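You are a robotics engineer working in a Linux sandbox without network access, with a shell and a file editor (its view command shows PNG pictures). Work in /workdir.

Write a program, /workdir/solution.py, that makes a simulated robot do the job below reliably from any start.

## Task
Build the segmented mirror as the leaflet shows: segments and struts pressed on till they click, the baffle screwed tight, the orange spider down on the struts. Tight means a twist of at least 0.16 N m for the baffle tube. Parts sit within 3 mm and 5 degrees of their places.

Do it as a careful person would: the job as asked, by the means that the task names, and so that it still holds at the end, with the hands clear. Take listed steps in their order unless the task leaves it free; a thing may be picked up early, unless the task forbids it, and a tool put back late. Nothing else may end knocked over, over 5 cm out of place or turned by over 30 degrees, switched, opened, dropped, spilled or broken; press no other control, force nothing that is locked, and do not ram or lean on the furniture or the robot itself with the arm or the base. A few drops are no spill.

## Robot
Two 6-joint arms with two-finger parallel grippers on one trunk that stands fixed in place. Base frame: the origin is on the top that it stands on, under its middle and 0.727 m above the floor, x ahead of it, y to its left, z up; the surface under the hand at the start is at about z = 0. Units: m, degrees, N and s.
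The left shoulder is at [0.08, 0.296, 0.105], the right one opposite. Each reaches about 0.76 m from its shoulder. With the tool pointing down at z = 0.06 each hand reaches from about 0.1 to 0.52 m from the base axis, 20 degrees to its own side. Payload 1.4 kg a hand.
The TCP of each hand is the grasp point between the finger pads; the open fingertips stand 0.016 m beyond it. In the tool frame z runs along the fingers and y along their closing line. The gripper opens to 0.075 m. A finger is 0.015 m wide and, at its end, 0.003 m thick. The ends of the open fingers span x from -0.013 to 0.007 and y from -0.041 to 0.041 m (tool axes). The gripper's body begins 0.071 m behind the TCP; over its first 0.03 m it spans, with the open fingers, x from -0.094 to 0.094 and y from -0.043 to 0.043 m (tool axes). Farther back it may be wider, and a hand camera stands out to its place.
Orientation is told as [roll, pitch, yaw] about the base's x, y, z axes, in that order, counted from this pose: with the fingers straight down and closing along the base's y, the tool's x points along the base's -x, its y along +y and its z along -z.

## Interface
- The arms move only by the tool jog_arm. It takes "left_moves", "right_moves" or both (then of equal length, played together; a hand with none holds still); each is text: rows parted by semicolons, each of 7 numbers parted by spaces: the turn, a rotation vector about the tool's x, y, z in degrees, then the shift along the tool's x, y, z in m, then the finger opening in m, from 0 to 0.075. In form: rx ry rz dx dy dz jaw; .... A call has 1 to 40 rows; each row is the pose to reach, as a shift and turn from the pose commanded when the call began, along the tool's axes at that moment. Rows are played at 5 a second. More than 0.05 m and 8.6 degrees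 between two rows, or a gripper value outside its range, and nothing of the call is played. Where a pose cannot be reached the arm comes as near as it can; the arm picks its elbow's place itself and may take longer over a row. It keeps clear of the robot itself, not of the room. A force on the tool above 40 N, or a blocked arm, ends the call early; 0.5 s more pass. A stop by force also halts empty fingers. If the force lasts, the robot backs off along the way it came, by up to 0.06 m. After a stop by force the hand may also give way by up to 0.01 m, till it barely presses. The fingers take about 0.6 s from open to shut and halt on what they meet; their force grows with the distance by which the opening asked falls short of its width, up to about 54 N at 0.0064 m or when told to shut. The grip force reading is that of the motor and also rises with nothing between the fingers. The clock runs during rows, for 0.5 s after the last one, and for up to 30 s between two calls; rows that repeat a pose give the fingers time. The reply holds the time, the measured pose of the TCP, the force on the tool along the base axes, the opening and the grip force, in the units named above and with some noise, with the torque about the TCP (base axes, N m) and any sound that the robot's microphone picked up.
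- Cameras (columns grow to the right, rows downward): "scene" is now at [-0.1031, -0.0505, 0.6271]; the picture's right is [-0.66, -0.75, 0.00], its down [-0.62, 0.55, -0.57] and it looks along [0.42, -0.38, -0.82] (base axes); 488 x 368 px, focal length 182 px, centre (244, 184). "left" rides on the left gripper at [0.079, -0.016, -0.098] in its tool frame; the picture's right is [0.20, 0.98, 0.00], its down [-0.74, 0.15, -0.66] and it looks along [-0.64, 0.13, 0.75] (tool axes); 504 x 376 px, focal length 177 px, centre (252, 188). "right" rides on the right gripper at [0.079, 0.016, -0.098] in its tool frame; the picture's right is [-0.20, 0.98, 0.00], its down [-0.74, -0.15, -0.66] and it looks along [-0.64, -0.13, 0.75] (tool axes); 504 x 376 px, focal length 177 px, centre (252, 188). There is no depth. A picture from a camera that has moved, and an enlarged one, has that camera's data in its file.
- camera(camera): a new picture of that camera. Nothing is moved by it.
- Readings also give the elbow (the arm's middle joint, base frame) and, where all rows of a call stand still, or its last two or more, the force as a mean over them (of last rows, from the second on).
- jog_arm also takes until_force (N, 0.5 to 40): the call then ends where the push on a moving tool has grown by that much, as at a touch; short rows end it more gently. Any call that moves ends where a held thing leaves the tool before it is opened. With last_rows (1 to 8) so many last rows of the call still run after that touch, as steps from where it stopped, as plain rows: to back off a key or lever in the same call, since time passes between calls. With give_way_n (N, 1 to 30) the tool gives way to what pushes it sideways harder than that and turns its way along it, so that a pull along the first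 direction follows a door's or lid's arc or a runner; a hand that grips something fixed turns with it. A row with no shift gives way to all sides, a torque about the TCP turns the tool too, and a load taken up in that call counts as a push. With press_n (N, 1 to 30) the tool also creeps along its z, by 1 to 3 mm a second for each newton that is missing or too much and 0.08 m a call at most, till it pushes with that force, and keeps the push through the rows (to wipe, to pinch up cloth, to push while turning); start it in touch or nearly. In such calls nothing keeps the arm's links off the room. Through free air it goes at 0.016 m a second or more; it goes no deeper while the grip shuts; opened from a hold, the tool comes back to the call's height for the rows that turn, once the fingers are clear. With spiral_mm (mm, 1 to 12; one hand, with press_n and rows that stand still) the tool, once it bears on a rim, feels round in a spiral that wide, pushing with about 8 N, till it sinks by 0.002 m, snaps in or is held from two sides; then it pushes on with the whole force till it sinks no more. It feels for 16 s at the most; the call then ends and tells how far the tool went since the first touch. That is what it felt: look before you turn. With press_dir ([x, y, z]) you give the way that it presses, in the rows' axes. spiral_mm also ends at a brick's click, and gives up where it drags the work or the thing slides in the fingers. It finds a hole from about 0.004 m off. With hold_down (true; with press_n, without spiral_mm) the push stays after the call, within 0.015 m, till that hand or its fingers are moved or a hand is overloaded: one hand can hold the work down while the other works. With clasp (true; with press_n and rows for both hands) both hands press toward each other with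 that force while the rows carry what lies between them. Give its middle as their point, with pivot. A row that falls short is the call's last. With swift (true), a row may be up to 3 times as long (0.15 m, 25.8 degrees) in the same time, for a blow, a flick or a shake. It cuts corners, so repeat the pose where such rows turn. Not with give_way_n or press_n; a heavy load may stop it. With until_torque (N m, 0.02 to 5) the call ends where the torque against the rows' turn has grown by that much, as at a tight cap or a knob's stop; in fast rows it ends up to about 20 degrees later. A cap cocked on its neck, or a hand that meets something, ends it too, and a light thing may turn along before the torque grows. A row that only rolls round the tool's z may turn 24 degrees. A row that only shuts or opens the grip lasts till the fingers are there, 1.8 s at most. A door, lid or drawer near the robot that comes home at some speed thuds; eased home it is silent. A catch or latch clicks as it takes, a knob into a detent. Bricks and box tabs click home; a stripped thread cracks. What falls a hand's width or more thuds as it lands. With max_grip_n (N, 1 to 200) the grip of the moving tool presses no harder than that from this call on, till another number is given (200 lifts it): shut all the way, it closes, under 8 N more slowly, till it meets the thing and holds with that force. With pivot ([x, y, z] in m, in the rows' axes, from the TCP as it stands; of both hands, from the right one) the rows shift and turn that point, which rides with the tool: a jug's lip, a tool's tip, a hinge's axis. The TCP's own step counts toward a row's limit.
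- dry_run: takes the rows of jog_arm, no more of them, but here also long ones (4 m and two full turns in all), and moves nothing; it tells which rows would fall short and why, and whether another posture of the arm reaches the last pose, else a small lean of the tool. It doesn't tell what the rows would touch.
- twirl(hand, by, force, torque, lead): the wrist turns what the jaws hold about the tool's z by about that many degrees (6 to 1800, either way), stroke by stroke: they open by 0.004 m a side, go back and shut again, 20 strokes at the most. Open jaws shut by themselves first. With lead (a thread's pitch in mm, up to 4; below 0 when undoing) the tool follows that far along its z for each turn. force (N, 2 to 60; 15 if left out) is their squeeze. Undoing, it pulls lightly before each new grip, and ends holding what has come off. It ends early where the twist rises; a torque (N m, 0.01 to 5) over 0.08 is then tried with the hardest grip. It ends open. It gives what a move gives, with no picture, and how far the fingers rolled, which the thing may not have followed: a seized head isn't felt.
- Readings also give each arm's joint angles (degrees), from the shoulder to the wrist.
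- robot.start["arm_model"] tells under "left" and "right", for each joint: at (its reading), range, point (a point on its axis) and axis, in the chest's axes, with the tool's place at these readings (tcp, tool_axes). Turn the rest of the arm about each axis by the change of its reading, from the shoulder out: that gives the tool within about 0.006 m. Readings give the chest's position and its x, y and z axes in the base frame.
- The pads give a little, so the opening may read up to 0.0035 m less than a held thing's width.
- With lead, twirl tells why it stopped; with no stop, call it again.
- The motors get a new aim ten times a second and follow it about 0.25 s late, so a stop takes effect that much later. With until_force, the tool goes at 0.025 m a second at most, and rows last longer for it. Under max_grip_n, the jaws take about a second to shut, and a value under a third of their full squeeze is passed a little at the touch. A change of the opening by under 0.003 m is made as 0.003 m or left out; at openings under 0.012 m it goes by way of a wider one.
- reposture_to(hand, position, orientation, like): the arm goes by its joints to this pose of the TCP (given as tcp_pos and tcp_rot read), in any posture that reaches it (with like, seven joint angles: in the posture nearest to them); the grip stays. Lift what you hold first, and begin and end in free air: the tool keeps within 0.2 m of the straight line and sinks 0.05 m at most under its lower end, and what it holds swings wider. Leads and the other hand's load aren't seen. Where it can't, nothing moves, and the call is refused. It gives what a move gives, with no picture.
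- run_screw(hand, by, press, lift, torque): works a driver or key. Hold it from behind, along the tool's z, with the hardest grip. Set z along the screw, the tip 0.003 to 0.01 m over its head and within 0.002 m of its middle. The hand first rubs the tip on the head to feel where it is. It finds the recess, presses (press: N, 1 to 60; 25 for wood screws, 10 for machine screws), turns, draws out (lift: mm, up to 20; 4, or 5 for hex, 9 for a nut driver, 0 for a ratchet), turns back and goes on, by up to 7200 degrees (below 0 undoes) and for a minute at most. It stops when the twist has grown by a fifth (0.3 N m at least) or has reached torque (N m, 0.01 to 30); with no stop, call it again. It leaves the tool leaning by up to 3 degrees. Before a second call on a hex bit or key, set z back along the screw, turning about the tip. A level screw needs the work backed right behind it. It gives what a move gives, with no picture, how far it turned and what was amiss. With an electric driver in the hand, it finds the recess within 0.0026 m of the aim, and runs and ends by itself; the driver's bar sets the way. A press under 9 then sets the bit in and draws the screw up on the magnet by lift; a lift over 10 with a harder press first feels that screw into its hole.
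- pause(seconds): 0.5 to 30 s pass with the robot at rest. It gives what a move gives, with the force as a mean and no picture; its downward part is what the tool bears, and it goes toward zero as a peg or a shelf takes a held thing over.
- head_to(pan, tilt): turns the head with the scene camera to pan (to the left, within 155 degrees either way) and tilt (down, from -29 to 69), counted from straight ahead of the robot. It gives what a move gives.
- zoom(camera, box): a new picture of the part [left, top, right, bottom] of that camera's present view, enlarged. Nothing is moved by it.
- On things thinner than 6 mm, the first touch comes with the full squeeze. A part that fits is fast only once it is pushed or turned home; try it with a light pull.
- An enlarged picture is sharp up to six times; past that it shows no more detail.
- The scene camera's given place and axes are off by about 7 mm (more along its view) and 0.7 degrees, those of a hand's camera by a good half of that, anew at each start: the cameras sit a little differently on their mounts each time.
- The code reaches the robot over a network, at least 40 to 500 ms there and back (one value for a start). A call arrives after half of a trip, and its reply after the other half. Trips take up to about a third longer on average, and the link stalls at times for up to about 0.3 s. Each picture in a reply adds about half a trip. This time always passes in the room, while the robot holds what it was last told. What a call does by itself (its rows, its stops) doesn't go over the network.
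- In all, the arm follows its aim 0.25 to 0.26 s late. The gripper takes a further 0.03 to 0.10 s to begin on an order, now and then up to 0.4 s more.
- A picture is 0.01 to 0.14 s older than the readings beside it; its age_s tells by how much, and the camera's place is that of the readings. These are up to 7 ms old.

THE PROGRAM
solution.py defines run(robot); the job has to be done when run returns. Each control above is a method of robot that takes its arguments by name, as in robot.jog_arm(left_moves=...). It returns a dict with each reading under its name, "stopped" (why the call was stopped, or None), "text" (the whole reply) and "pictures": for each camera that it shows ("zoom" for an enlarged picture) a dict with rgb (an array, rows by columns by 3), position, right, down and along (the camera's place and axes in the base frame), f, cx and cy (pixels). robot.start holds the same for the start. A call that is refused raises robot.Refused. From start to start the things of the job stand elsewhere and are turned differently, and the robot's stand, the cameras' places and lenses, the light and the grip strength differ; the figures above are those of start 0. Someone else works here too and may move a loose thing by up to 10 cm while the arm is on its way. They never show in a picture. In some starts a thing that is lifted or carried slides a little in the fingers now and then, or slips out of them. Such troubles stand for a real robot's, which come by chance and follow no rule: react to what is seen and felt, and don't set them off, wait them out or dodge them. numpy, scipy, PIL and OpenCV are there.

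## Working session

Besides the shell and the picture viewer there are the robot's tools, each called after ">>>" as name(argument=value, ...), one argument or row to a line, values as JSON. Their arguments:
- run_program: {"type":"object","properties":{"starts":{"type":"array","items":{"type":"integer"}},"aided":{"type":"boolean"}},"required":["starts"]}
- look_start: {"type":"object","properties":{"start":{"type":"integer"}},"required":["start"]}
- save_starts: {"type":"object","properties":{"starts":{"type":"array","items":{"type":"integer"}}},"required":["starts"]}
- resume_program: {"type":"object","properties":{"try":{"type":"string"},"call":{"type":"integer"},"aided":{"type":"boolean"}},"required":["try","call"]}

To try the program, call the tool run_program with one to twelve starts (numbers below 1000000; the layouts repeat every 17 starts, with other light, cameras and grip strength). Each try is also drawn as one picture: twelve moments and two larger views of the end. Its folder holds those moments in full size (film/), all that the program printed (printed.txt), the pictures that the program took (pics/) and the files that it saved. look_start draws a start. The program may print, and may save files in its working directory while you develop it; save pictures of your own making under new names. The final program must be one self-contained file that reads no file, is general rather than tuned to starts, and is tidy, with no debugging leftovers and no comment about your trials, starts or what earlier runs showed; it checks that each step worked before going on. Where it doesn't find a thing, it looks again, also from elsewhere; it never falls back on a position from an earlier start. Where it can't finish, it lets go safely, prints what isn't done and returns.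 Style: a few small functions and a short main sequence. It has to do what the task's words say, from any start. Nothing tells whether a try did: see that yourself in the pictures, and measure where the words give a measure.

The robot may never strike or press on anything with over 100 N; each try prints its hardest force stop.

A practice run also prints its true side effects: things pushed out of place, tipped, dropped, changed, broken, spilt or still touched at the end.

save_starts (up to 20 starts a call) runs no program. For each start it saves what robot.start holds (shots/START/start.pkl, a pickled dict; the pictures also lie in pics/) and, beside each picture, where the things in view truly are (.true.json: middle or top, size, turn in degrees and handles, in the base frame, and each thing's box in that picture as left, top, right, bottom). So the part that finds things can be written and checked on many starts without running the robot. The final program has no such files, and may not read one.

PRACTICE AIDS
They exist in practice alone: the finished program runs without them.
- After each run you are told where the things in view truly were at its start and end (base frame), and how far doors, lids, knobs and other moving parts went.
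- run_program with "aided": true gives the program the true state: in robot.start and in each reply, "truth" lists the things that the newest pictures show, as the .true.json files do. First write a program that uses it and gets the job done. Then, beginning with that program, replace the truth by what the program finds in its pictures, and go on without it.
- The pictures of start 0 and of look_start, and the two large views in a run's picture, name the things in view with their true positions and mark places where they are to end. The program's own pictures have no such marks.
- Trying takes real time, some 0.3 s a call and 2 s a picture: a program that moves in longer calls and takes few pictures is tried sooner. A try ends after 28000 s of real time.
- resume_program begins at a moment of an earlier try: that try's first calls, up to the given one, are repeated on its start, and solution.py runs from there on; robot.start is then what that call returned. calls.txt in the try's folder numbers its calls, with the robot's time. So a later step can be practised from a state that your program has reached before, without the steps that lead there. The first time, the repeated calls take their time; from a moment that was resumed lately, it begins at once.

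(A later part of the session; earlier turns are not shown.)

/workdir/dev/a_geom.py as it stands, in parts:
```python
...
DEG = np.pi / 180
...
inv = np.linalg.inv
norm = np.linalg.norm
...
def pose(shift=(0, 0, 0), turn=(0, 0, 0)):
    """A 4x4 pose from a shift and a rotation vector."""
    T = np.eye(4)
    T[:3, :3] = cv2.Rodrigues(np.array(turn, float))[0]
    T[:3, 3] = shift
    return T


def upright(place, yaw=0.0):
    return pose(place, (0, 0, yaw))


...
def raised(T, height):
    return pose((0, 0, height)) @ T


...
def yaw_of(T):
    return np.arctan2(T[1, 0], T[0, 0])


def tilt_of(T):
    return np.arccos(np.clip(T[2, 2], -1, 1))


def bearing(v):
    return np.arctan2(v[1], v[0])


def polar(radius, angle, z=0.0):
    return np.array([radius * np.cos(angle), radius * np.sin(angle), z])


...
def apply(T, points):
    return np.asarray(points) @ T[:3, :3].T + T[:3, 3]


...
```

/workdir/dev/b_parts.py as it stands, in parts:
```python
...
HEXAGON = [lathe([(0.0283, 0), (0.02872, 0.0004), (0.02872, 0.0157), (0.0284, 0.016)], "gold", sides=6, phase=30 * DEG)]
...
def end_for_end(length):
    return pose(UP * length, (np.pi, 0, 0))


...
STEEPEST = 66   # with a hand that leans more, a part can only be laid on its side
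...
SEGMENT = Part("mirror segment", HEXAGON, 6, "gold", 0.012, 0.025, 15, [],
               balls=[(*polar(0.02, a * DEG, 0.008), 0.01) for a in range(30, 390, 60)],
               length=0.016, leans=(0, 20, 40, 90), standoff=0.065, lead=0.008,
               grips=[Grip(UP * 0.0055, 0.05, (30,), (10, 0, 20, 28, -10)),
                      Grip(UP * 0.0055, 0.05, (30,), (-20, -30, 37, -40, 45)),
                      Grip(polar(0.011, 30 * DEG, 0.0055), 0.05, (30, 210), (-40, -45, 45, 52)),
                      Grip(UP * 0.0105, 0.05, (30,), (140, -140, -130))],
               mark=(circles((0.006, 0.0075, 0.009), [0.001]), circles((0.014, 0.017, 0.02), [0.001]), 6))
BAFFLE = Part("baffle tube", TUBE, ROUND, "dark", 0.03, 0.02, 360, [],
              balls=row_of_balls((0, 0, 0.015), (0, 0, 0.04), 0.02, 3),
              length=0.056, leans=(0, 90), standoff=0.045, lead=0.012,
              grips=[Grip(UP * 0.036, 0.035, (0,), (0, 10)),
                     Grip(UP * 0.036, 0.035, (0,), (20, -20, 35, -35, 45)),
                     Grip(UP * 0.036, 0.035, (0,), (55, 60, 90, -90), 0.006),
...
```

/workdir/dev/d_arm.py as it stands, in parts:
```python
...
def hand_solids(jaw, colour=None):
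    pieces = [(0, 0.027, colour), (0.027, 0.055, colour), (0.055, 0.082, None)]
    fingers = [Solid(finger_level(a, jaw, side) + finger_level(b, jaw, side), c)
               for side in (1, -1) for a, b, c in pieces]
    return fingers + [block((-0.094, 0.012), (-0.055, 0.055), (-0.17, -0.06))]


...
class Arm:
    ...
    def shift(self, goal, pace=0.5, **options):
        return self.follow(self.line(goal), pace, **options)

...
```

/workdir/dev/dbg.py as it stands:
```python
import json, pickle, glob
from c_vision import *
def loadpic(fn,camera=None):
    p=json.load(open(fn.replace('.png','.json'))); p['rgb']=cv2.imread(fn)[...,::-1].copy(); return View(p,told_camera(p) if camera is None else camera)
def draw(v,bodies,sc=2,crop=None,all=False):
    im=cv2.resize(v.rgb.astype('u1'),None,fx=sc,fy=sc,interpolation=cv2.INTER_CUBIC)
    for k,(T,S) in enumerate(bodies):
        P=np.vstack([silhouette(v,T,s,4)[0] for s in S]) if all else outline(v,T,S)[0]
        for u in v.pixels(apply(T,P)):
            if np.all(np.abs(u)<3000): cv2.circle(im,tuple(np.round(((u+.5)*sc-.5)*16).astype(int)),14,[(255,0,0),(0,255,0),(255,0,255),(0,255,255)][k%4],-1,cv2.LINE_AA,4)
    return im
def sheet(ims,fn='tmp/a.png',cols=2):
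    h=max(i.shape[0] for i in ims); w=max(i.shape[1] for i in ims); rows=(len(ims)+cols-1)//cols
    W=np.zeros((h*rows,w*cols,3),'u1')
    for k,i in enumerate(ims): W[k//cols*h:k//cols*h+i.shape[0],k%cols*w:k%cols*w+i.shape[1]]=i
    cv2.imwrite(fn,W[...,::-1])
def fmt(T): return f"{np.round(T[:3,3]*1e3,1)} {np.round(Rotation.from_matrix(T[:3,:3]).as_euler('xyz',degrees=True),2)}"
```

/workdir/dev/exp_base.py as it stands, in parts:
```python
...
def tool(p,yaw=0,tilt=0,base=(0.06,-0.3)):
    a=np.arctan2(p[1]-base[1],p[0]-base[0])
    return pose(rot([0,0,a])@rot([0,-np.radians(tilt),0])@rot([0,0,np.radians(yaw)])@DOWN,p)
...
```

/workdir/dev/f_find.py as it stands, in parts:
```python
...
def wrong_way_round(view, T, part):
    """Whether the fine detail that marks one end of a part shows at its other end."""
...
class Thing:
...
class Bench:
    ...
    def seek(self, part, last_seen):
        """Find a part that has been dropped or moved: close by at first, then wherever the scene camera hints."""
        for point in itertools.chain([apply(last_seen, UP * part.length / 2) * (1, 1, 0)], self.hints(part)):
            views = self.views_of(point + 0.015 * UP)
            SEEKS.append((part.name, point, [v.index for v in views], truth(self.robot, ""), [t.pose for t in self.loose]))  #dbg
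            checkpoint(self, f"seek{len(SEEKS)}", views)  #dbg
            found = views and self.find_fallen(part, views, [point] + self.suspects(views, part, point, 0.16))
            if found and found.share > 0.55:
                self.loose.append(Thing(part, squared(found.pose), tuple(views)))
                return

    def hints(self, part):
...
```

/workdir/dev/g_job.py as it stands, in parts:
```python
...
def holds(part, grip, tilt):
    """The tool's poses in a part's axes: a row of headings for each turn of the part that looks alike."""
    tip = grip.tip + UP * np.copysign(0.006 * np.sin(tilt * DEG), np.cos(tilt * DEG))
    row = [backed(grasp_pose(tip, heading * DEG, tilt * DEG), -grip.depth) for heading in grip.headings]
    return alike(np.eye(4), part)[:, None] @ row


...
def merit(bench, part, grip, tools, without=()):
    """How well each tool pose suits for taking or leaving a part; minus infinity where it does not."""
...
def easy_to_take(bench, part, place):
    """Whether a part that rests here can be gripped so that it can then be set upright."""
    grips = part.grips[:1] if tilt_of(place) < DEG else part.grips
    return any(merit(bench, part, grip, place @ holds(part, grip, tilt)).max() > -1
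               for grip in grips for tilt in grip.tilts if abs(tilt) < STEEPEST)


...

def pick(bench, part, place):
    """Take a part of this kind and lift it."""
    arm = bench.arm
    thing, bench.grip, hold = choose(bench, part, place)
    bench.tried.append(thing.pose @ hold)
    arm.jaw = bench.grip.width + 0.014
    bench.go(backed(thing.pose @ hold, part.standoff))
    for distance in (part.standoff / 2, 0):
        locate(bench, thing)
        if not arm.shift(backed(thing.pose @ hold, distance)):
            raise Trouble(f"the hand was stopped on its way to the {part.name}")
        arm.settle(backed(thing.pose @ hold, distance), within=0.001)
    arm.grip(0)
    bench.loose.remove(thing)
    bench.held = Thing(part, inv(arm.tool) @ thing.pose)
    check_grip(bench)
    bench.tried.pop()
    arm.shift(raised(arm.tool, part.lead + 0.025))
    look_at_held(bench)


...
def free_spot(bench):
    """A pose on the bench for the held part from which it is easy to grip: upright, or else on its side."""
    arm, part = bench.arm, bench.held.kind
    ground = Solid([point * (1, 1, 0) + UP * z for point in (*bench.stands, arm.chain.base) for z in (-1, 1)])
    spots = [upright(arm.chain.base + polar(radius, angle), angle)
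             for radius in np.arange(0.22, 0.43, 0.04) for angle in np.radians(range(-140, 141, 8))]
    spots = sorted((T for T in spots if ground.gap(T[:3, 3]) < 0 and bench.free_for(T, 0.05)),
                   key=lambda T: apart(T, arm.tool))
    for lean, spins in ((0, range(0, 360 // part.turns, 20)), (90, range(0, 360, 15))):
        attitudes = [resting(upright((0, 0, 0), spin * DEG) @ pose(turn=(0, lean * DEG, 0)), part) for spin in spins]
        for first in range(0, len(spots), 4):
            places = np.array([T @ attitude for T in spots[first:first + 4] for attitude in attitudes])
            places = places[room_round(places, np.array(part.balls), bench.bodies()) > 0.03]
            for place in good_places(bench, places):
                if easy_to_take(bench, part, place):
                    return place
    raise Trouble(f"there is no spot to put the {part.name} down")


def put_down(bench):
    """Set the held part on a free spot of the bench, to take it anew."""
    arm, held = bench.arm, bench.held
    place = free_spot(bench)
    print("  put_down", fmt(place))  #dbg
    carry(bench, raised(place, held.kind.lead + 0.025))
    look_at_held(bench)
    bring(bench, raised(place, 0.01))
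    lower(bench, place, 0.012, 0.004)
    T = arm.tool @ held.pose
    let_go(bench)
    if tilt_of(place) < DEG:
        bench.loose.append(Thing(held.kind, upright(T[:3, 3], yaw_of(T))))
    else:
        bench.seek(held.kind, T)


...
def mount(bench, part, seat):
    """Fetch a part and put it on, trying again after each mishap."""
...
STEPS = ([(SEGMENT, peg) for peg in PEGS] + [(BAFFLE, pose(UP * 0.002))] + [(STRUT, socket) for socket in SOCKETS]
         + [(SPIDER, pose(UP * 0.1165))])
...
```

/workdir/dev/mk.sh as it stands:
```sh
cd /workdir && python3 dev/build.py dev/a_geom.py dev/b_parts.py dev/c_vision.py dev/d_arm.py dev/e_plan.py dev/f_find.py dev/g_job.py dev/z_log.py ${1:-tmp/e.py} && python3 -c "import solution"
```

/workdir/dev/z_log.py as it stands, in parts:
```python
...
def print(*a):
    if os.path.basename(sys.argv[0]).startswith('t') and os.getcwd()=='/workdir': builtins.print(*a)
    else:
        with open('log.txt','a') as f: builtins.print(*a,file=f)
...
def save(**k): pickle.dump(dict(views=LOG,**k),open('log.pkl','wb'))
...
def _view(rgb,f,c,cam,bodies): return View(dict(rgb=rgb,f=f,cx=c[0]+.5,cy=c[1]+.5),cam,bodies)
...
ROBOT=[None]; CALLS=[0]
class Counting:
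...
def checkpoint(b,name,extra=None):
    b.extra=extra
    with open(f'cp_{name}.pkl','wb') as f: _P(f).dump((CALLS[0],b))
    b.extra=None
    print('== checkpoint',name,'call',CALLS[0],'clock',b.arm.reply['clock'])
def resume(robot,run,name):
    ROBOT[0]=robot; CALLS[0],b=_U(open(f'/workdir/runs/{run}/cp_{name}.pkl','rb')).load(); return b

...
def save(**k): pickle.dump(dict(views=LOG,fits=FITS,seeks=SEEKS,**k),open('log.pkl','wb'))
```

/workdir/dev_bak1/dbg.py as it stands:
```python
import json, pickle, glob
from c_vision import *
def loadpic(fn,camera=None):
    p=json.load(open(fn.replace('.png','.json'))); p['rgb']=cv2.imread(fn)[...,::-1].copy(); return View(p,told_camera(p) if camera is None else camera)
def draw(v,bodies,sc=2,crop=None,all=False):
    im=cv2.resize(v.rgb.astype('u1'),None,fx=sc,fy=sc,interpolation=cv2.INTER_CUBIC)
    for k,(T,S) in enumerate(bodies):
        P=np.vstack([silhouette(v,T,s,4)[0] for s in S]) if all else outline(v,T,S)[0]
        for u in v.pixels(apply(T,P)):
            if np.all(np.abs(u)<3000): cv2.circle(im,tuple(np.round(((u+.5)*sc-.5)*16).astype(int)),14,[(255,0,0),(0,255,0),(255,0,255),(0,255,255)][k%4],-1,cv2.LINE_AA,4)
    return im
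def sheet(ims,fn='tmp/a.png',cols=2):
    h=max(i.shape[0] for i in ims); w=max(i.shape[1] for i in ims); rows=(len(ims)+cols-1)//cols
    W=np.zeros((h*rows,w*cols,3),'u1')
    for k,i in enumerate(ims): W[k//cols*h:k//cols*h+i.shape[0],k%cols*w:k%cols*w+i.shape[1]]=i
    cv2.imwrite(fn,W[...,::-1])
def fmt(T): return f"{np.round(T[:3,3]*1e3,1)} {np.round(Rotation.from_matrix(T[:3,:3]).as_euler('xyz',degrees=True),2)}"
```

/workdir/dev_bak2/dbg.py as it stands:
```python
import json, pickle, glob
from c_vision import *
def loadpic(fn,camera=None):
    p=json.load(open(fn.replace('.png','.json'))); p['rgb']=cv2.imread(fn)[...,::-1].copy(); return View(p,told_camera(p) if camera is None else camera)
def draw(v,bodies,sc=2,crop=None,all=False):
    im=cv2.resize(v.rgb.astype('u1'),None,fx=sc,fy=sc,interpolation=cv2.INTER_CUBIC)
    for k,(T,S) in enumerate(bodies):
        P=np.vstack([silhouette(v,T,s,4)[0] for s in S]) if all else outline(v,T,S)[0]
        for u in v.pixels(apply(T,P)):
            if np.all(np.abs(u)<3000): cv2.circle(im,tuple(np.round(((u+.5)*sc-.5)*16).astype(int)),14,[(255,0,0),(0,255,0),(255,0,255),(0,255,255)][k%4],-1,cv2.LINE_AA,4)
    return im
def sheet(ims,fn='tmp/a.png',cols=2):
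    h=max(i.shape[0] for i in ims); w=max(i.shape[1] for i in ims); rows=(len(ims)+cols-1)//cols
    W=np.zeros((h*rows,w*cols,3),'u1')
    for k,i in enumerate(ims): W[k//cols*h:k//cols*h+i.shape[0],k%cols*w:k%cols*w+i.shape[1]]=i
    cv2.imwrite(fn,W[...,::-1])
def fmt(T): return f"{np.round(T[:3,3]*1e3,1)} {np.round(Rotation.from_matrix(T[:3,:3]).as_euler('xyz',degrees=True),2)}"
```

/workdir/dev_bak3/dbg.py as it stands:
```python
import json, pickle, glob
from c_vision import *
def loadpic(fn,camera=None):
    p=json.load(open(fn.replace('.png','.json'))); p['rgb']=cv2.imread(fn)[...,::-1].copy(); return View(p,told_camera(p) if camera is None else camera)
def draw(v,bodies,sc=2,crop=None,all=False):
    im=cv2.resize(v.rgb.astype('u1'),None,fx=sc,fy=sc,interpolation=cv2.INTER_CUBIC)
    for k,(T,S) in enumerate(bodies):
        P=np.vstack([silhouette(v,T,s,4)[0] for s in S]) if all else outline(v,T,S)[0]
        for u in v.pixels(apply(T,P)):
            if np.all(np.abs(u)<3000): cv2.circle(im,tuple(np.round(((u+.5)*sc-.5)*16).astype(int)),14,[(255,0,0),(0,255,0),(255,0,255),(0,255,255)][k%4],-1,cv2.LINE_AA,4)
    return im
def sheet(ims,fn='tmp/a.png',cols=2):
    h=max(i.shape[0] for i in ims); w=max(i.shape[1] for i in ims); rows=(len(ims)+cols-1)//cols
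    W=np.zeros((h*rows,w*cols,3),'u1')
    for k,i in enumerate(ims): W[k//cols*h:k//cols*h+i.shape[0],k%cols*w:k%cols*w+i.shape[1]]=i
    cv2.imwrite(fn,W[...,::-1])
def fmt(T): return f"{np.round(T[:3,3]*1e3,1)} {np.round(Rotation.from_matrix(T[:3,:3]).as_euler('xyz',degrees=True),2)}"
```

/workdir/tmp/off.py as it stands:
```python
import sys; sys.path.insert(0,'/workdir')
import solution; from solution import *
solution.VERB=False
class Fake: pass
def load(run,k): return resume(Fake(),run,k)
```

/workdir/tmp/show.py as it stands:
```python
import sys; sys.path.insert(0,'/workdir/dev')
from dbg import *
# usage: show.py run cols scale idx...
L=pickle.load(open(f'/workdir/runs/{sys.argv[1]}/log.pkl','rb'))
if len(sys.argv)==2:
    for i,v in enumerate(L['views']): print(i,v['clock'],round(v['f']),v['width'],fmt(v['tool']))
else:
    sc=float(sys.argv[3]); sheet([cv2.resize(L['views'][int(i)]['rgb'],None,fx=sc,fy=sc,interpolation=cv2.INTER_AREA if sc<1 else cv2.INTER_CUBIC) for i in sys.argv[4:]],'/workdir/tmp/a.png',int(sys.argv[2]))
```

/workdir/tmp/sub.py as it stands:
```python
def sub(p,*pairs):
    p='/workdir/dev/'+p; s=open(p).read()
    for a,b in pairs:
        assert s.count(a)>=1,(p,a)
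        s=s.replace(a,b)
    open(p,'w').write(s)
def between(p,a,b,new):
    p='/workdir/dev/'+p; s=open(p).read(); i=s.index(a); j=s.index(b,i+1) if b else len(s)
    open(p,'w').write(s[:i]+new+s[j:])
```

```bash
cd /workdir && grep -vE "lower|  plate|press|fallen|held [012]" runs/034_start22/log.txt | cut -c1-240 | uniq | head -150
```

```text
  choose mirror segment [317.9 -49.1   0.3] [-0.26 -0.23 44.23] tilt 10 score 1.12
    locate [-3.   2.2  3.5] [0.26 0.23 0.2 ] 0.99 136 0.97
    locate [-1.3 -0.1  1.1] [-0.    0.   -0.22] 0.97 131 0.98
#### drop mirror segment [318.3 228.7  68.4] [ 0.2   0.02 80.  ]
      LOST at [318.2 229.2  68.5] [ 0.3   0.02 80.1 ] 0.0704
== checkpoint seek1 call 101 clock 157.7
#### truth [([0.103, 0.162, 0.008], -139.0, 0), ([0.425, 0.162, 0.008], -42.0, 0), ([0.251, 0.138, 0.025], 71.0, 90), ([0.23, 0.198, 0.008], 28.0, 0), ([0.34, 0.103, 0.008], -43.0, 0), ([0.362, 0.376, 0.04], -135.0, 0)]
#### found [255.1 129.1  22.3] [ 45.62  89.61 146.44] mirror segment
== checkpoint d1 call 101 clock 157.7
  choose mirror segment [269.2 129.3  25.6] [ 45.62  89.61 146.04] tilt -40 score -3.43
    locate [-1.5  1.4  1.6] [1.51 0.59 0.68] 0.86 91 0.95
    ends nan 0.88666
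    locate [ 0.3  1.6 -1.2] [2.21 0.72 0.48] 0.9 87 0.95
    ends nan 0.91019785
  put_down [219.9  95.1   0. ] [0. 0. 8.]
  choose mirror segment [220.4  95.6   2.9] [0.  0.  7.9] tilt 10 score 1.08
    locate [ 0.4 -0.1 -1.1] [0.   0.   0.15] 0.99 130 0.98
    locate [-0.2 -0.1 -0.1] [ 0.    0.   -0.14] 0.98 131 0.98
   . 241.1 tool [324.1 389.9  52.6] [ 0.69 -9.87 15.61] F [-0.9 -1.4 18.6] w 0.0493 50.8 ['heard: snap']
== checkpoint 2 call 157 clock 246.0
  choose mirror segment [443.2 162.2   0.1] [-0.12 -0.14 18.71] tilt 10 score 1.12
    locate [-2.5 -1.2  1.7] [ 0.12  0.14 -0.27] 1.0 134 0.98
    locate [-0.1  0.4  0. ] [0.   0.   0.01] 0.98 131 0.98
#### drop mirror segment [272.9 427.5  67.9] [ 0.06 -0.18 59.94]
      LOST at [273.3 427.2  67.3] [ 0.06 -0.18 59.84] 0.0704
== checkpoint seek2 call 179 clock 281.5
#### truth [([0.103, 0.162, 0.008], -139.0, 0), ([0.239, 0.456, 0.026], 64.0, 121), ([0.312, 0.39, 0.04], 45.0, 0), ([0.23, 0.198, 0.008], 28.0, 0), ([0.34, 0.103, 0.008], -43.0, 0), ([0.362, 0.376, 0.04], -135.0, 0)]
#### found [240.1 448.1  22.4] [54.43 25.16 31.55] mirror segment
== checkpoint d2 call 179 clock 281.5
  choose mirror segment [250.  460.8  21.5] [54.43 25.16 31.15] tilt 45 score -4.32
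    locate [-1.5  1.7  1.3] [1.18 0.28 0.39] 0.96 130 0.92
    ends nan 1.7336994
    locate [ 0.   0.2 -0.8] [ 0.21  0.06 -0.2 ] 0.96 133 0.91
    ends nan nan
    held 3 [-0.6 -4.1  2.2] [ 0.68 -3.39 -0.76] 0.87 125 [19, 85, 75, 87] SLID
  put_down [470.6 212.7   0. ] [ 0.  0. 28.]
  choose mirror segment [474.  211.9   0.7] [ 0.   0.  28.5] tilt 10 score 1.12
    locate [-0.8  1.   2.1] [0.   0.   0.21] 1.0 133 0.98
    locate [-0.5 -0.5  0.2] [ 0.   0.  -0.1] 1.0 133 0.98
   . 383.2 tool [286.3 352.4  60.8] [  0.6  -10.24  14.45] F [0.5 0.2 8.1] w 0.0493 51.3 ['the left tool went since the first touch: [-0.0002, 0.0003, 0.0]']
      spiral [0.1 0.5 8.4] [-0.73  0.23 -0.78] ['chest position: [-0.0002, -0.0, 0.105]', 'chest axes: [[1.0, 0.0, 0.0001], [0.0, 1.0, 0.0001], [-0.0001, -0.0001, 1.0]]', 'head pan, tilt: [16.9, 56.4]']
the mirror segment does not find its seat; trying again
   . 430.2 tool [288.4 348.8  60.7] [ 1.15 -9.81 75.08] F [-2.4 -0.4 10.5] w 0.0493 50.5 ['the left tool went since the first touch: [-0.0002, -0.0002, 0.0]']
      spiral [0.4 1.3 8.9] [0.41 0.19 0.13] ['chest position: [-0.0002, -0.0, 0.105]', 'chest axes: [[1.0, 0.0, 0.0001], [0.0, 1.0, 0.0001], [-0.0001, -0.0001, 1.0]]', 'head pan, tilt: [16.9, 56.4]']
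the mirror segment does not find its seat; trying again
   . 472.8 tool [286.2 351.5  61. ] [  1.68 -10.18  15.27] F [-3.4  1.2  8.9] w 0.0493 50.7 ['the left tool went since the first touch: [-0.0002, -0.0001, 0.0]']
      spiral [-1.   0.1  8.6] [ 0.28 -0.33  0.13] ['chest position: [-0.0002, -0.0, 0.105]', 'chest axes: [[1.0, 0.0, 0.0001], [0.0, 1.0, 0.0001], [-0.0001, -0.0001, 1.0]]', 'head pan, tilt: [16.9, 56.4]']
the mirror segment does not find its seat; trying again
   . 520.0 tool [288.9 349.   60.6] [ 0.46 -9.75 75.07] F [ 1.7 -0.4 12.4] w 0.0493 51.1 ['the left tool went since the first touch: [-0.0004, -0.0001, 0.0]']
      spiral [0.4 0.6 8.4] [-0.11  0.46 -0.05] ['chest position: [-0.0002, -0.0, 0.105]', 'chest axes: [[1.0, 0.0, 0.0001], [0.0, 1.0, 0.0001], [-0.0001, -0.0001, 1.0]]', 'head pan, tilt: [16.9, 56.4]']
the mirror segment does not find its seat; trying again
  put_down [470.6 212.7   0. ] [0. 0. 8.]
  choose mirror segment [470.1 212.7   1.9] [0.  0.  7.9] tilt 10 score 0.51
    locate [-0.2  1.8  1.3] [0.   0.   0.08] 1.0 133 0.98
    locate [ 0.1 -0.2 -0.2] [0.   0.   0.07] 1.0 133 0.98
   . 598.5 tool [290.3 356.1  61. ] [   1.72  -11.16 -105.87] F [0.8 0.2 9.2] w 0.0493 50.4 ['the left tool went since the first touch: [-0.0004, 0.0008, 0.0002]']
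      spiral [-0.8 -0.3  8.3] [ 0.89 -2.03 -1.04] ['chest position: [-0.0002, -0.0, 0.105]', 'chest axes: [[1.0, 0.0, 0.0001], [0.0, 1.0, 0.0001], [-0.0001, -0.0001, 1.0]]', 'head pan, tilt: [16.9, 56.4]']
the mirror segment did not click; trying again
   . 643.2 tool [289.2 353.4  60.9] [   3.11   -8.41 -106.07] F [3.4 2.7 7.4] w 0.0493 51.0 ['the left tool went since the first touch: [-0.0004, 0.0004, 0.0003]']
      spiral [ 1.1 -1.6  8.3] [ 3.11  0.   -1.16] ['chest position: [-0.0002, -0.0, 0.105]', 'chest axes: [[1.0, 0.0, 0.0001], [0.0, 1.0, 0.0001], [-0.0001, -0.0001, 1.0]]', 'head pan, tilt: [16.9, 56.4]']
the mirror segment did not click; trying again
  put_down [470.6 212.7   0. ] [0. 0. 8.]
  choose mirror segment [470.9 212.7   1.6] [0.   0.   8.15] tilt -10 score -0.54
    locate [ 1.2 -1.   1.2] [0.   0.   0.05] 0.99 135 0.97
    locate [-0.   0.2 -0.3] [ 0.    0.   -0.02] 0.83 111 0.96
   . 737.2 tool [290.2 351.4  60. ] [   0.46   13.1  -104.8 ] F [1.6 0.6 6.9] w 0.0496 51.2 ['the left tool went since the first touch: [-0.0012, 0.001, 0.0002]']
      spiral [0.7 0.6 8.2] [-2.66  0.43 -0.38] ['chest position: [-0.0002, -0.0, 0.105]', 'chest axes: [[1.0, 0.0, 0.0001], [0.0, 1.0, 0.0001], [-0.0001, -0.0001, 1.0]]', 'head pan, tilt: [16.9, 56.4]']
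the mirror segment does not find its seat; trying again
   . 781.3 tool [295.4 347.4  59.1] [  -2.33   13.81 -103.72] F [ 0.4 -0.4 13.2] w 0.0496 51.5 ['the left tool went since the first touch: [0.0068, -0.003, -0.0001]']
      spiral [-4.1  2.3  8. ] [-3.39 -2.31  1.55] ['chest position: [-0.0002, -0.0, 0.105]', 'chest axes: [[1.0, 0.0, 0.0001], [0.0, 1.0, 0.0002], [-0.0001, -0.0002, 1.0]]', 'head pan, tilt: [16.9, 56.4]']
the mirror segment does not find its seat; trying again
  put_down [470.6 212.7   0. ] [  0.   0. 168.]
  choose mirror segment [470.8 212.2   2.6] [  0.     0.   168.17] tilt 28 score -1.19
    locate [0.4 0.4 0.1] [0.   0.   0.08] 0.98 129 0.98
    locate [ 0.  -0.  -0.3] [ 0.    0.   -0.02] 0.98 130 0.98
  put_down [470.6 212.7   0. ] [   0.    0. -172.]
  choose mirror segment [470.7 213.3   1.4] [   0.    0. -172.] tilt 28 score -1.14
    locate [0.5 0.2 0.8] [0.   0.   0.03] 1.0 131 0.98
    locate [ 0.2  0.7 -0. ] [ 0.    0.   -0.16] 1.0 132 0.98
   . 898.0 tool [282.9 353.2  59.9] [ -2.29 -29.2   16.37] F [ 0.   0.  12.3] w 0.0493 50.8 ["left hand out of reach, approached as far as the arm can: row 3 (row 3: the arm would meet the robot's body; short by 0.0 m and 0.0 degrees)", 'th
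      spiral [-0.  -0.1  7.8] [ 2.74 -0.26 -0.1 ] ['chest position: [-0.0002, -0.0, 0.105]', 'chest axes: [[1.0, 0.0, 0.0001], [0.0, 1.0, 0.0001], [-0.0001, -0.0001, 1.0]]', 'head pan, tilt: [16.9, 56.4]']
the mirror segment does not find its seat; trying again
  put_down [470.6 212.7   0. ] [   0.    0. -152.]
  choose mirror segment [471.7 212.2   0.8] [   0.      0.   -152.21] tilt 28 score -1.43
    locate [-0.2 -0.5  1.1] [0.   0.   0.05] 1.0 129 0.98
    locate [-0.3  0.1  0.7] [ 0.   0.  -0.1] 1.0 132 0.98
  put_down [470.6 212.7   0. ] [   0.    0. -152.]
FAILED the mirror segment could not be put on
```

```bash
cd /workdir && cat > tmp/t_ends.py <<'E'
import sys; sys.path.insert(0,'/workdir/tmp')
from off import *
import glob
out=[]
solution.print=lambda *a: out.append(a[1:])
res={}
for f in sorted(sum((glob.glob(f'runs/{r}_start*/log.pkl') for r in sys.argv[1:]),[])):
    L=pickle.load(open(f,'rb'))
    for F in L.get('fits',[]):
        if len(F['views'])==1 and tuple(F['spread'])==(0.003,0.003,0.002,0.005,0.005,0.05) and F['share']>0.5 and isinstance(F['solids'],list) and len(F['solids'])==1:
            part=SEGMENT if F['solids'][0][1]=='gold' else BAFFLE
            v=L['views'][F['views'][0]]
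            V=solution._view(v['rgb'],v['f'],v['centre'],v['camera'],[(v['tool'],hand_solids(v['width']))])
            w=wrong_way_round(V,F['pose'],part); res.setdefault((part.name,f.split('/')[1][:3]=='034'),[]).append((round(float(out[-1][1]),2),round(float(out[-1][0]),2),f.split('/')[1],F['views'][0]))
for k,v in res.items():
    v=sorted(x for x in v if x[0]==x[0]); print(k,len(v),'max wrong',v[-8:] if not k[1] else v); 
    if 'baffle' in k[0]: print('min right',sorted(v,key=lambda x:x[1])[:6])
E
python3 tmp/t_ends.py 023 024 025 026 027 034
```

```text
('mirror segment', False) 360 max wrong [(2.04, nan, '027_start5', 46), (2.05, nan, '024_start4', 26), (2.1, nan, '023_start0', 18), (2.12, nan, '024_start7', 24), (2.13, nan, '027_start22', 43), (2.13, nan, '027_start24', 29), (2.2, nan, '025_start1', 31), (3.17, nan, '027_start24', 39)]
('baffle tube', False) 46 max wrong [(0.74, 1.17, '025_start3', 58), (0.76, 2.0, '023_start10', 70), (0.86, 1.1, '026_start6', 52), (0.86, 1.6, '023_start10', 69), (0.88, 1.33, '023_start12', 55), (0.95, 1.29, '023_start11', 56), (1.13, 0.99, '026_start6', 51), (1.27, 0.74, '024_start6', 57)]
min right [(1.27, 0.74, '024_start6', 57), (1.13, 0.99, '026_start6', 51), (0.86, 1.1, '026_start6', 52), (0.74, 1.17, '025_start3', 58), (0.69, 1.24, '027_start29', 54), (0.95, 1.29, '023_start11', 56)]
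('mirror segment', True) 18 max wrong [(0.83, nan, '034_start22', 1), (0.83, nan, '034_start22', 10), (1.04, nan, '034_start22', 16), (1.1, nan, '034_start22', 17), (1.15, nan, '034_start22', 11), (1.64, nan, '034_start22', 0), (5.96, nan, '034_start22', 53), (10.06, nan, '034_start22', 43), (10.32, nan, '034_start22', 42), (11.13, nan, '034_start22', 27), (13.37, nan, '034_start22', 26), (14.0, nan, '034_start22', 74), (14.8, nan, '034_start22', 52), (23.14, nan, '034_start22', 67), (23.93, nan, '034_start22', 66), (26.52, nan, '034_start22', 63), (31.11, nan, '034_start22', 73), (32.23, nan, '034_start22', 62)]
```

```bash
cd /workdir && python3 tmp/show.py 034_start22 3 1.0 6 7 19 22 23 24 25 26 53
```

```text
(no output)
```

View /workdir/tmp/a.png

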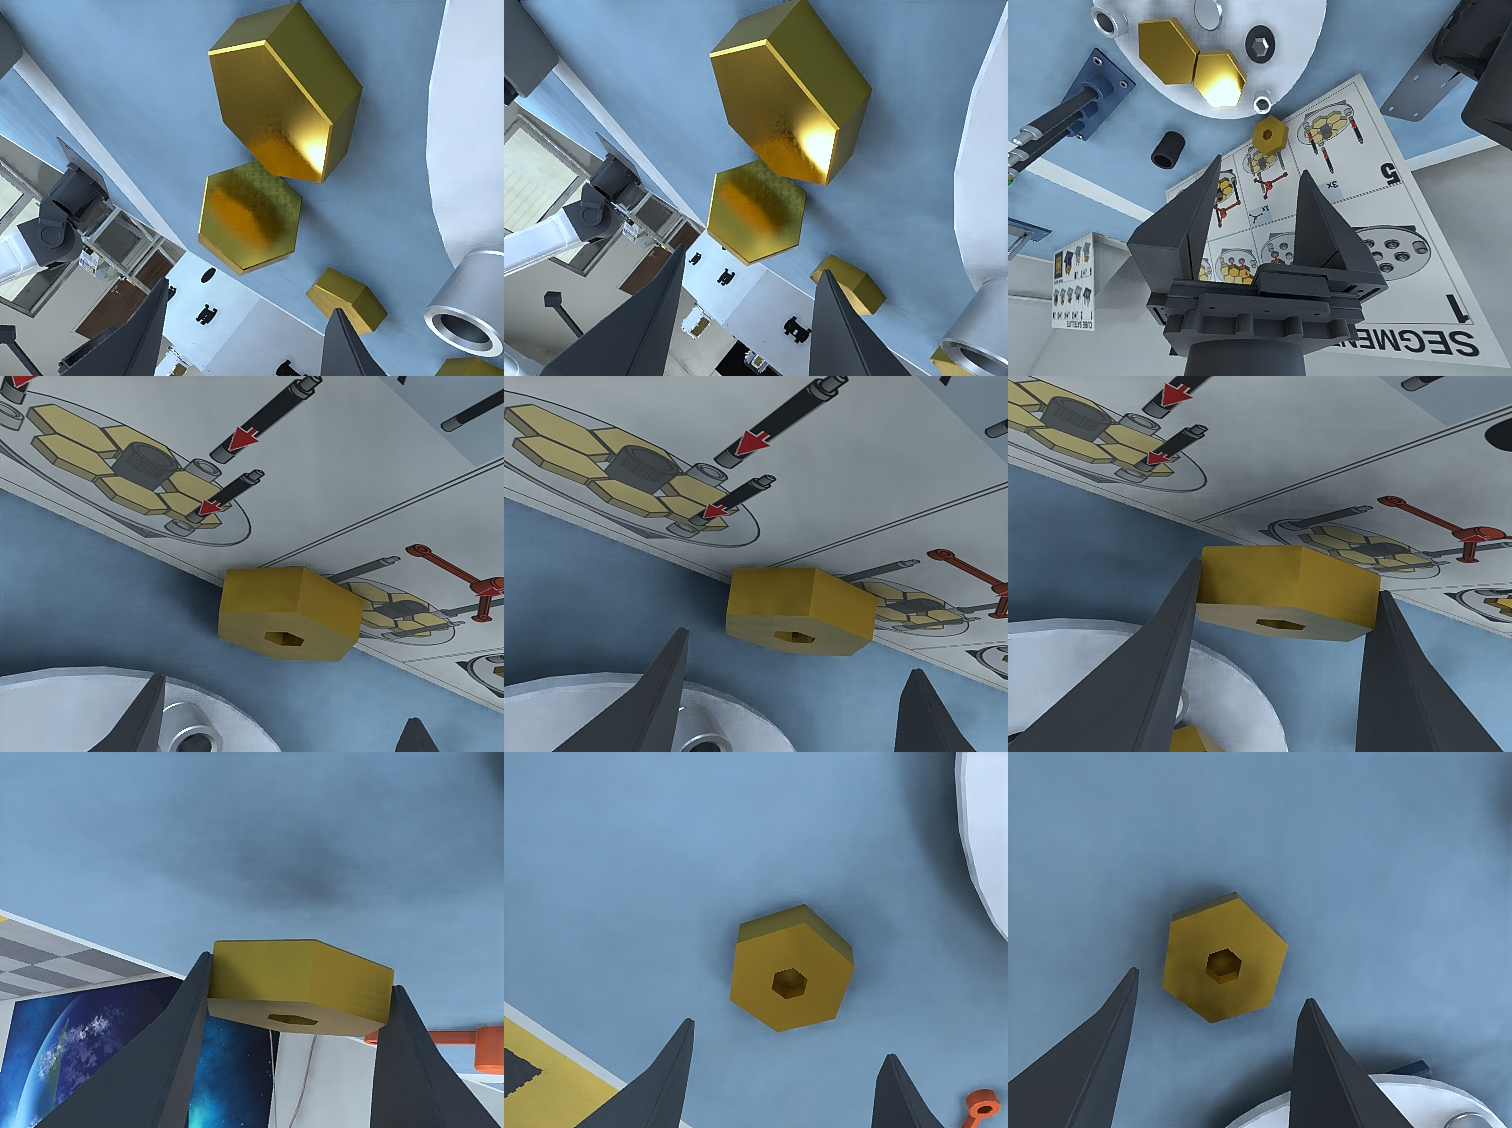

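```bash
cd /workdir && cat > tmp/p.py <<'E'
from sub import *
sub('b_parts.py',('[0.001]), 6))','[0.001]), 5))'))
sub('g_job.py',
('bench.held = Thing(part, inv(arm.tool) @ thing.pose)','bench.held = Thing(part, inv(arm.tool) @ thing.pose, thing.views)'),
('''    if tilt_of(place) < DEG:
        bench.loose.append(Thing(held.kind, upright(T[:3, 3], yaw_of(T))))
    else:
        bench.seek(held.kind, T)
''','''    if held.views or tilt_of(place) > DEG:
        bench.seek(held.kind, T)
    else:
        bench.loose.append(Thing(held.kind, upright(T[:3, 3], yaw_of(T))))
'''))
sub('f_find.py',
('''            if found and found.share > 0.55:
''','''            if found and found.share > 0.55:
                if part.mark and found.pose[:3, 2] @ last_seen[:3, 2] < 0:
                    found.pose = found.pose @ end_for_end(part.length)
'''))
E
cd tmp && python3 p.py && cd .. && cat > tmp/e_x.py <<'E'
def run(robot):
    global VERB; VERB=False
    robot=ROBOT[0]=Counting(robot); b=resume(robot,'034_start22','d2')
    try:
        b.loose=[t for t in b.loose if t.kind is not SEGMENT or t.views or b.fixed.insert(0,(t.pose,HEXAGON))]
        mount(b,*STEPS[2]); checkpoint(b,3)
    except Trouble as t: print('FAILED',t)
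    finally: save()
E
sh dev/mk.sh tmp/e_x.py
```

```text
(no output)
```

>>> resume_program(
  try="034_start22",
  call=179,
  aided=true,
)

```text
start 22: the program ran to its end; ended at 330 s after 27 calls; force stops 0; side effects: none; picture: runs/035_start22/film.png
truly, at the start (base frame, m): secondary mirror spider middle [0.596, 0.358, 0.014], turned 98.0 degrees; mirror segment middle [0.103, 0.162, 0.008], turned -139.0 degrees; mirror segment middle [0.425, 0.162, 0.008], turned -42.0 degrees; mirror segment middle [0.298, -0.048, 0.008], turned 104.0 degrees; mirror segment middle [0.23, 0.198, 0.008], turned 28.0 degrees; mirror segment middle [0.34, 0.103, 0.008], turned -43.0 degrees; mirror segment middle [0.258, 0.045, 0.008], turned 154.0 degrees; baffle tube middle [0.392, 0.516, 0.028], turned -89.0 degrees; carbon strut middle [0.47, 0.442, 0.069], turned 45.0 degrees; carbon strut middle [0.506, 0.477, 0.069], turned 45.0 degrees; carbon strut middle [0.541, 0.513, 0.069], turned 45.0 degrees; leaflet middle [0.224, 0.578, 0.133], turned 48.0 degrees
truly, at the end (base frame, m): secondary mirror spider middle [0.596, 0.358, 0.014], turned 98.0 degrees; mirror segment middle [0.103, 0.162, 0.008], turned -139.0 degrees; mirror segment middle [0.273, 0.443, 0.008], turned 22.0 degrees; mirror segment middle [0.312, 0.39, 0.04], turned 45.0 degrees; mirror segment middle [0.23, 0.198, 0.008], turned 28.0 degrees; mirror segment middle [0.34, 0.103, 0.008], turned -43.0 degrees; mirror segment middle [0.362, 0.376, 0.04], turned -135.0 degrees; baffle tube middle [0.392, 0.516, 0.028], turned -89.0 degrees; carbon strut middle [0.47, 0.442, 0.069], turned 45.0 degrees; carbon strut middle [0.506, 0.477, 0.069], turned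 45.0 degrees; carbon strut middle [0.541, 0.513, 0.069], turned 45.0 degrees; leaflet middle [0.222, 0.58, 0.133], turned 47.0 degrees; coil shield middle [-0.085, -0.184, 0.01], turned 45.0 degrees
```

```bash
cd /workdir && grep -vE "lower|  plate|press" runs/035_start22/log.txt | cut -c1-240 | uniq | head -50; python3 -c "
import pickle
L=pickle.load(open('runs/035_start22/log.pkl','rb')); print(len(L['views']))"; python3 tmp/show.py 035_start22 3 1.0 0 1 2 3 4
```

```text
  choose mirror segment [250.  460.8  21.5] [54.43 25.16 31.15] tilt 45 score -4.32
    locate [0.1 0.  0.1] [0.52 0.18 0.33] 0.01 2 0
== checkpoint seek1 call 186 clock 294.6
    fallen [287.2 445.9   9.6] [161.64  83.69 -93.1 ] 0.43 23 False
    fallen [289.1 446.8   9.3] [ 120.08   69.26 -136.71] 0.48 26 False
    fallen [283.3 449.1  13.5] [ -5.64  56.92 111.98] 0.41 31 False
    fallen [289.7 442.9   9.4] [  -6.57   33.63 -161.17] 0.74 40 False
    fallen [289.1 443.4   9.9] [ -0.13   3.56 140.6 ] 0.87 47 False
    fallen [289.2 443.5   9.6] [-2.96 -2.02 20.48] 0.89 48 False
the mirror segment was not where it had been; trying again
  choose mirror segment [289.6 443.3   1.6] [ 0.    0.   20.48] tilt 10 score -0.04
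    locate [-0.  -0.4  0.6] [0.   0.   1.28] 0.86 57 0.79
    ends nan 8.569893
the mirror segment lies the other way round; trying again
no mirror segment can be gripped; trying again
FAILED the mirror segment could not be put on
4Traceback (most recent call last):
  File "/workdir/tmp/show.py", line 8, in <module>
    sc=float(sys.argv[3]); sheet([cv2.resize(L['views'][int(i)]['rgb'],None,fx=sc,fy=sc,interpolation=cv2.INTER_AREA if sc<1 else cv2.INTER_CUBIC) for i in sys.argv[4:]],'/workdir/tmp/a.png',int(sys.argv[2]))
                                             ~~~~~~~~~~^^^^^^^^
IndexError: list index out of range
```

View /workdir/tmp/a.png

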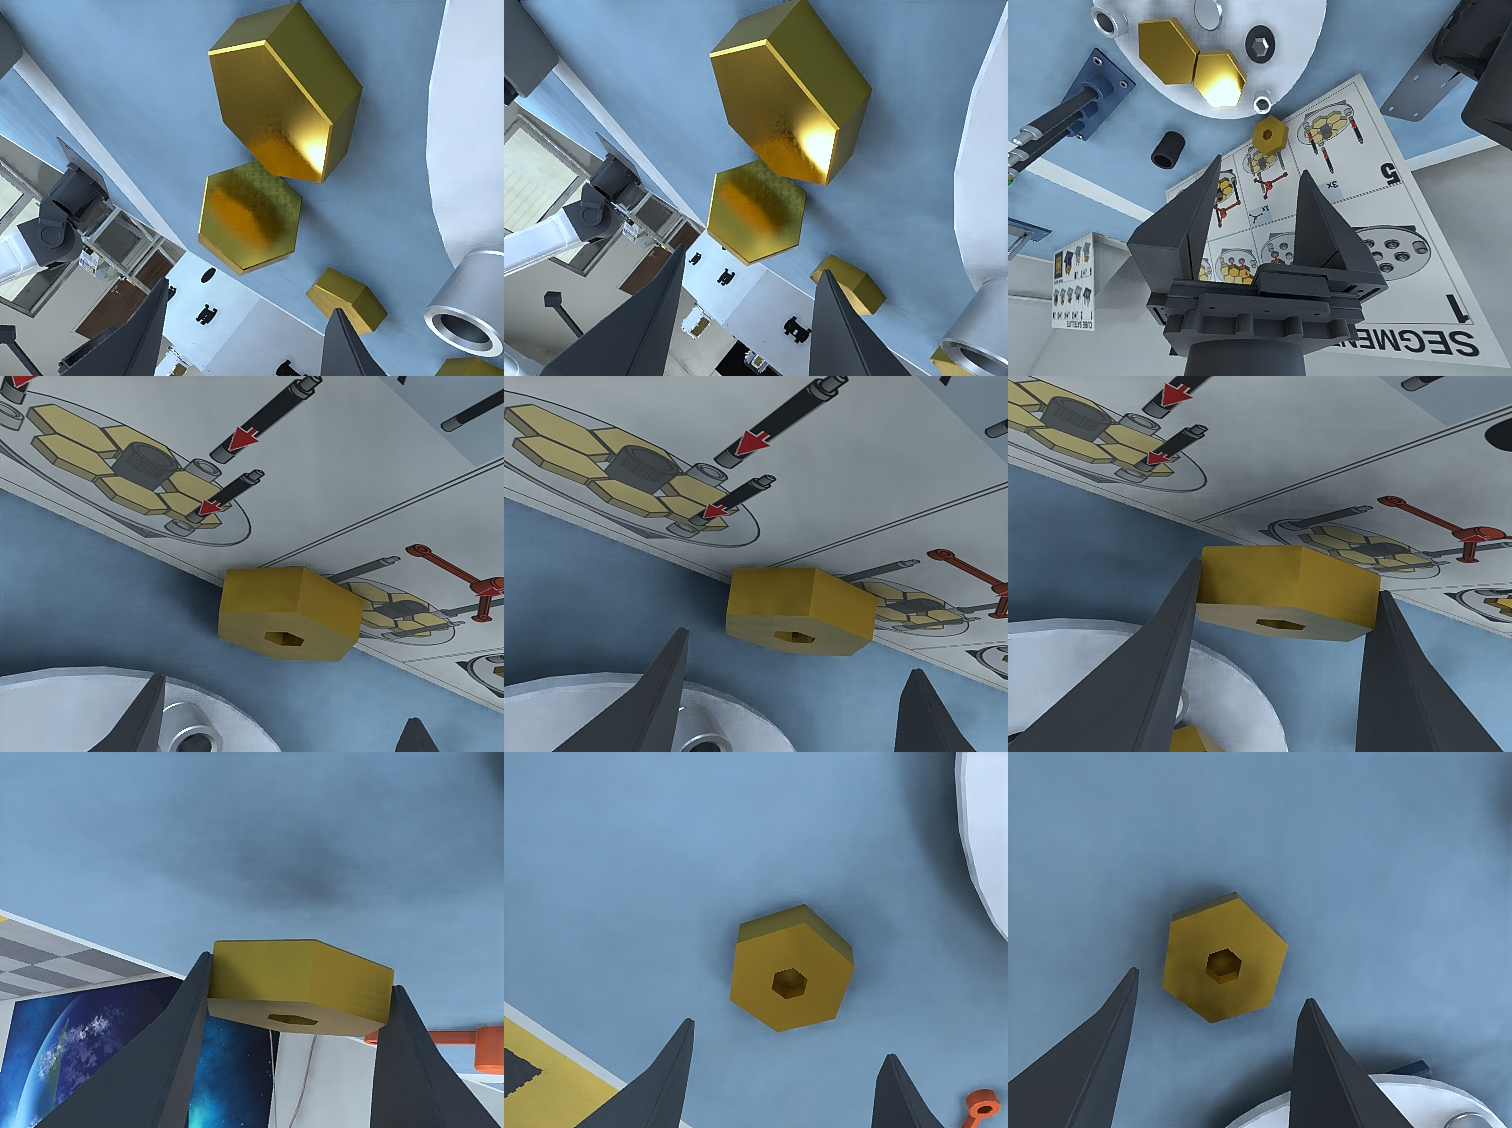

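```bash
cd /workdir && cat > tmp/p.py <<'E'
from sub import *
sub('b_parts.py',('(140, -140, -130))]','(140, -140, -130, 170, 180, -165))]'))
sub('g_job.py',
('''    """Whether a part that rests here can be gripped so that it can then be set upright."""
    grips = part.grips[:1] if tilt_of(place) < DEG else part.grips
    return any(merit(bench, part, grip, place @ holds(part, grip, tilt)).max() > -1
               for grip in grips for tilt in grip.tilts if abs(tilt) < STEEPEST)
''','''    """Whether a part that rests here can be gripped so that it can be brought a step nearer to its seat."""
    lean = tilt_of(place) / DEG
    return any(merit(bench, part, grip, place @ holds(part, grip, tilt)).max() > -1
               for grip in (part.grips[:1] if lean < 1 else part.grips)
               for tilt in grip.tilts if abs(tilt) < max(STEEPEST, lean - 30))
'''),
('''easy to grip: upright, or else on its side."""''','''easy to grip, as nearly upright as can be."""'''),
('''    for lean, spins in ((0, range(0, 360 // part.turns, 20)), (90, range(0, 360, 15))):
''','''    for lean in (0, 90, 180):
        spins = range(0, 360, 15) if lean == 90 else range(0, 360 // part.turns, 20)
'''),
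('''def pick(bench, part, place):''','''def lift(bench):
    """Lift the gripped part; first draw it out if it has slid under the backplate's rim."""
    arm, part = bench.arm, bench.held.kind
    balls = apply(inv(bench.plate) @ arm.tool @ bench.held.pose, np.array(part.balls)[:, :3])
    covered = 0.117 - norm(balls[balls[:, 2] < -0.012, :2], axis=1).min(initial=1)
    if covered > 0:
        arm.shift(pose(polar(covered, bearing(arm.tool[:3, 3] - bench.plate[:3, 3]), 0.002)) @ arm.tool)
    arm.shift(raised(arm.tool, part.lead + 0.025))


def pick(bench, part, place):'''),
('''    bench.tried.pop()
    arm.shift(raised(arm.tool, part.lead + 0.025))
''','''    bench.tried.pop()
    lift(bench)
'''))
E
cd tmp && python3 p.py && cd .. && cat > tmp/e_x.py <<'E'
def run(robot):
    global VERB; VERB=False
    robot=ROBOT[0]=Counting(robot); b=resume(robot,'035_start22','seek1')
    try:
        b.seek(SEGMENT,pose((0.27,0.45,0)))
        mount(b,*STEPS[2]); checkpoint(b,3)
    except Trouble as t: print('FAILED',t)
    finally: save()
E
sh dev/mk.sh tmp/e_x.py
```

```text
(no output)
```

>>> resume_program(
  try="035_start22",
  call=186,
  aided=true,
)

```text
start 22: the program ran to its end; ended at 1216 s after 551 calls; force stops 0; side effects: none; picture: runs/036_start22/film.png
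truly, at the start (base frame, m): secondary mirror spider middle [0.596, 0.358, 0.014], turned 98.0 degrees; mirror segment middle [0.103, 0.162, 0.008], turned -139.0 degrees; mirror segment middle [0.425, 0.162, 0.008], turned -42.0 degrees; mirror segment middle [0.298, -0.048, 0.008], turned 104.0 degrees; mirror segment middle [0.23, 0.198, 0.008], turned 28.0 degrees; mirror segment middle [0.34, 0.103, 0.008], turned -43.0 degrees; mirror segment middle [0.258, 0.045, 0.008], turned 154.0 degrees; baffle tube middle [0.392, 0.516, 0.028], turned -89.0 degrees; carbon strut middle [0.47, 0.442, 0.069], turned 45.0 degrees; carbon strut middle [0.506, 0.477, 0.069], turned 45.0 degrees; carbon strut middle [0.541, 0.513, 0.069], turned 45.0 degrees; leaflet middle [0.224, 0.578, 0.133], turned 48.0 degrees
truly, at the end (base frame, m): secondary mirror spider middle [0.596, 0.358, 0.014], turned 98.0 degrees; mirror segment middle [0.103, 0.162, 0.008], turned -139.0 degrees; mirror segment middle [0.457, 0.213, 0.008], turned -92.0 degrees; mirror segment middle [0.23, 0.198, 0.008], turned 28.0 degrees; mirror segment middle [0.34, 0.103, 0.008], turned -43.0 degrees; mirror segment middle [0.362, 0.376, 0.04], turned -135.0 degrees; coil shield middle [-0.085, -0.184, 0.01], turned 45.0 degrees; leaflet middle [0.216, 0.591, 0.133], turned 45.0 degrees
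```

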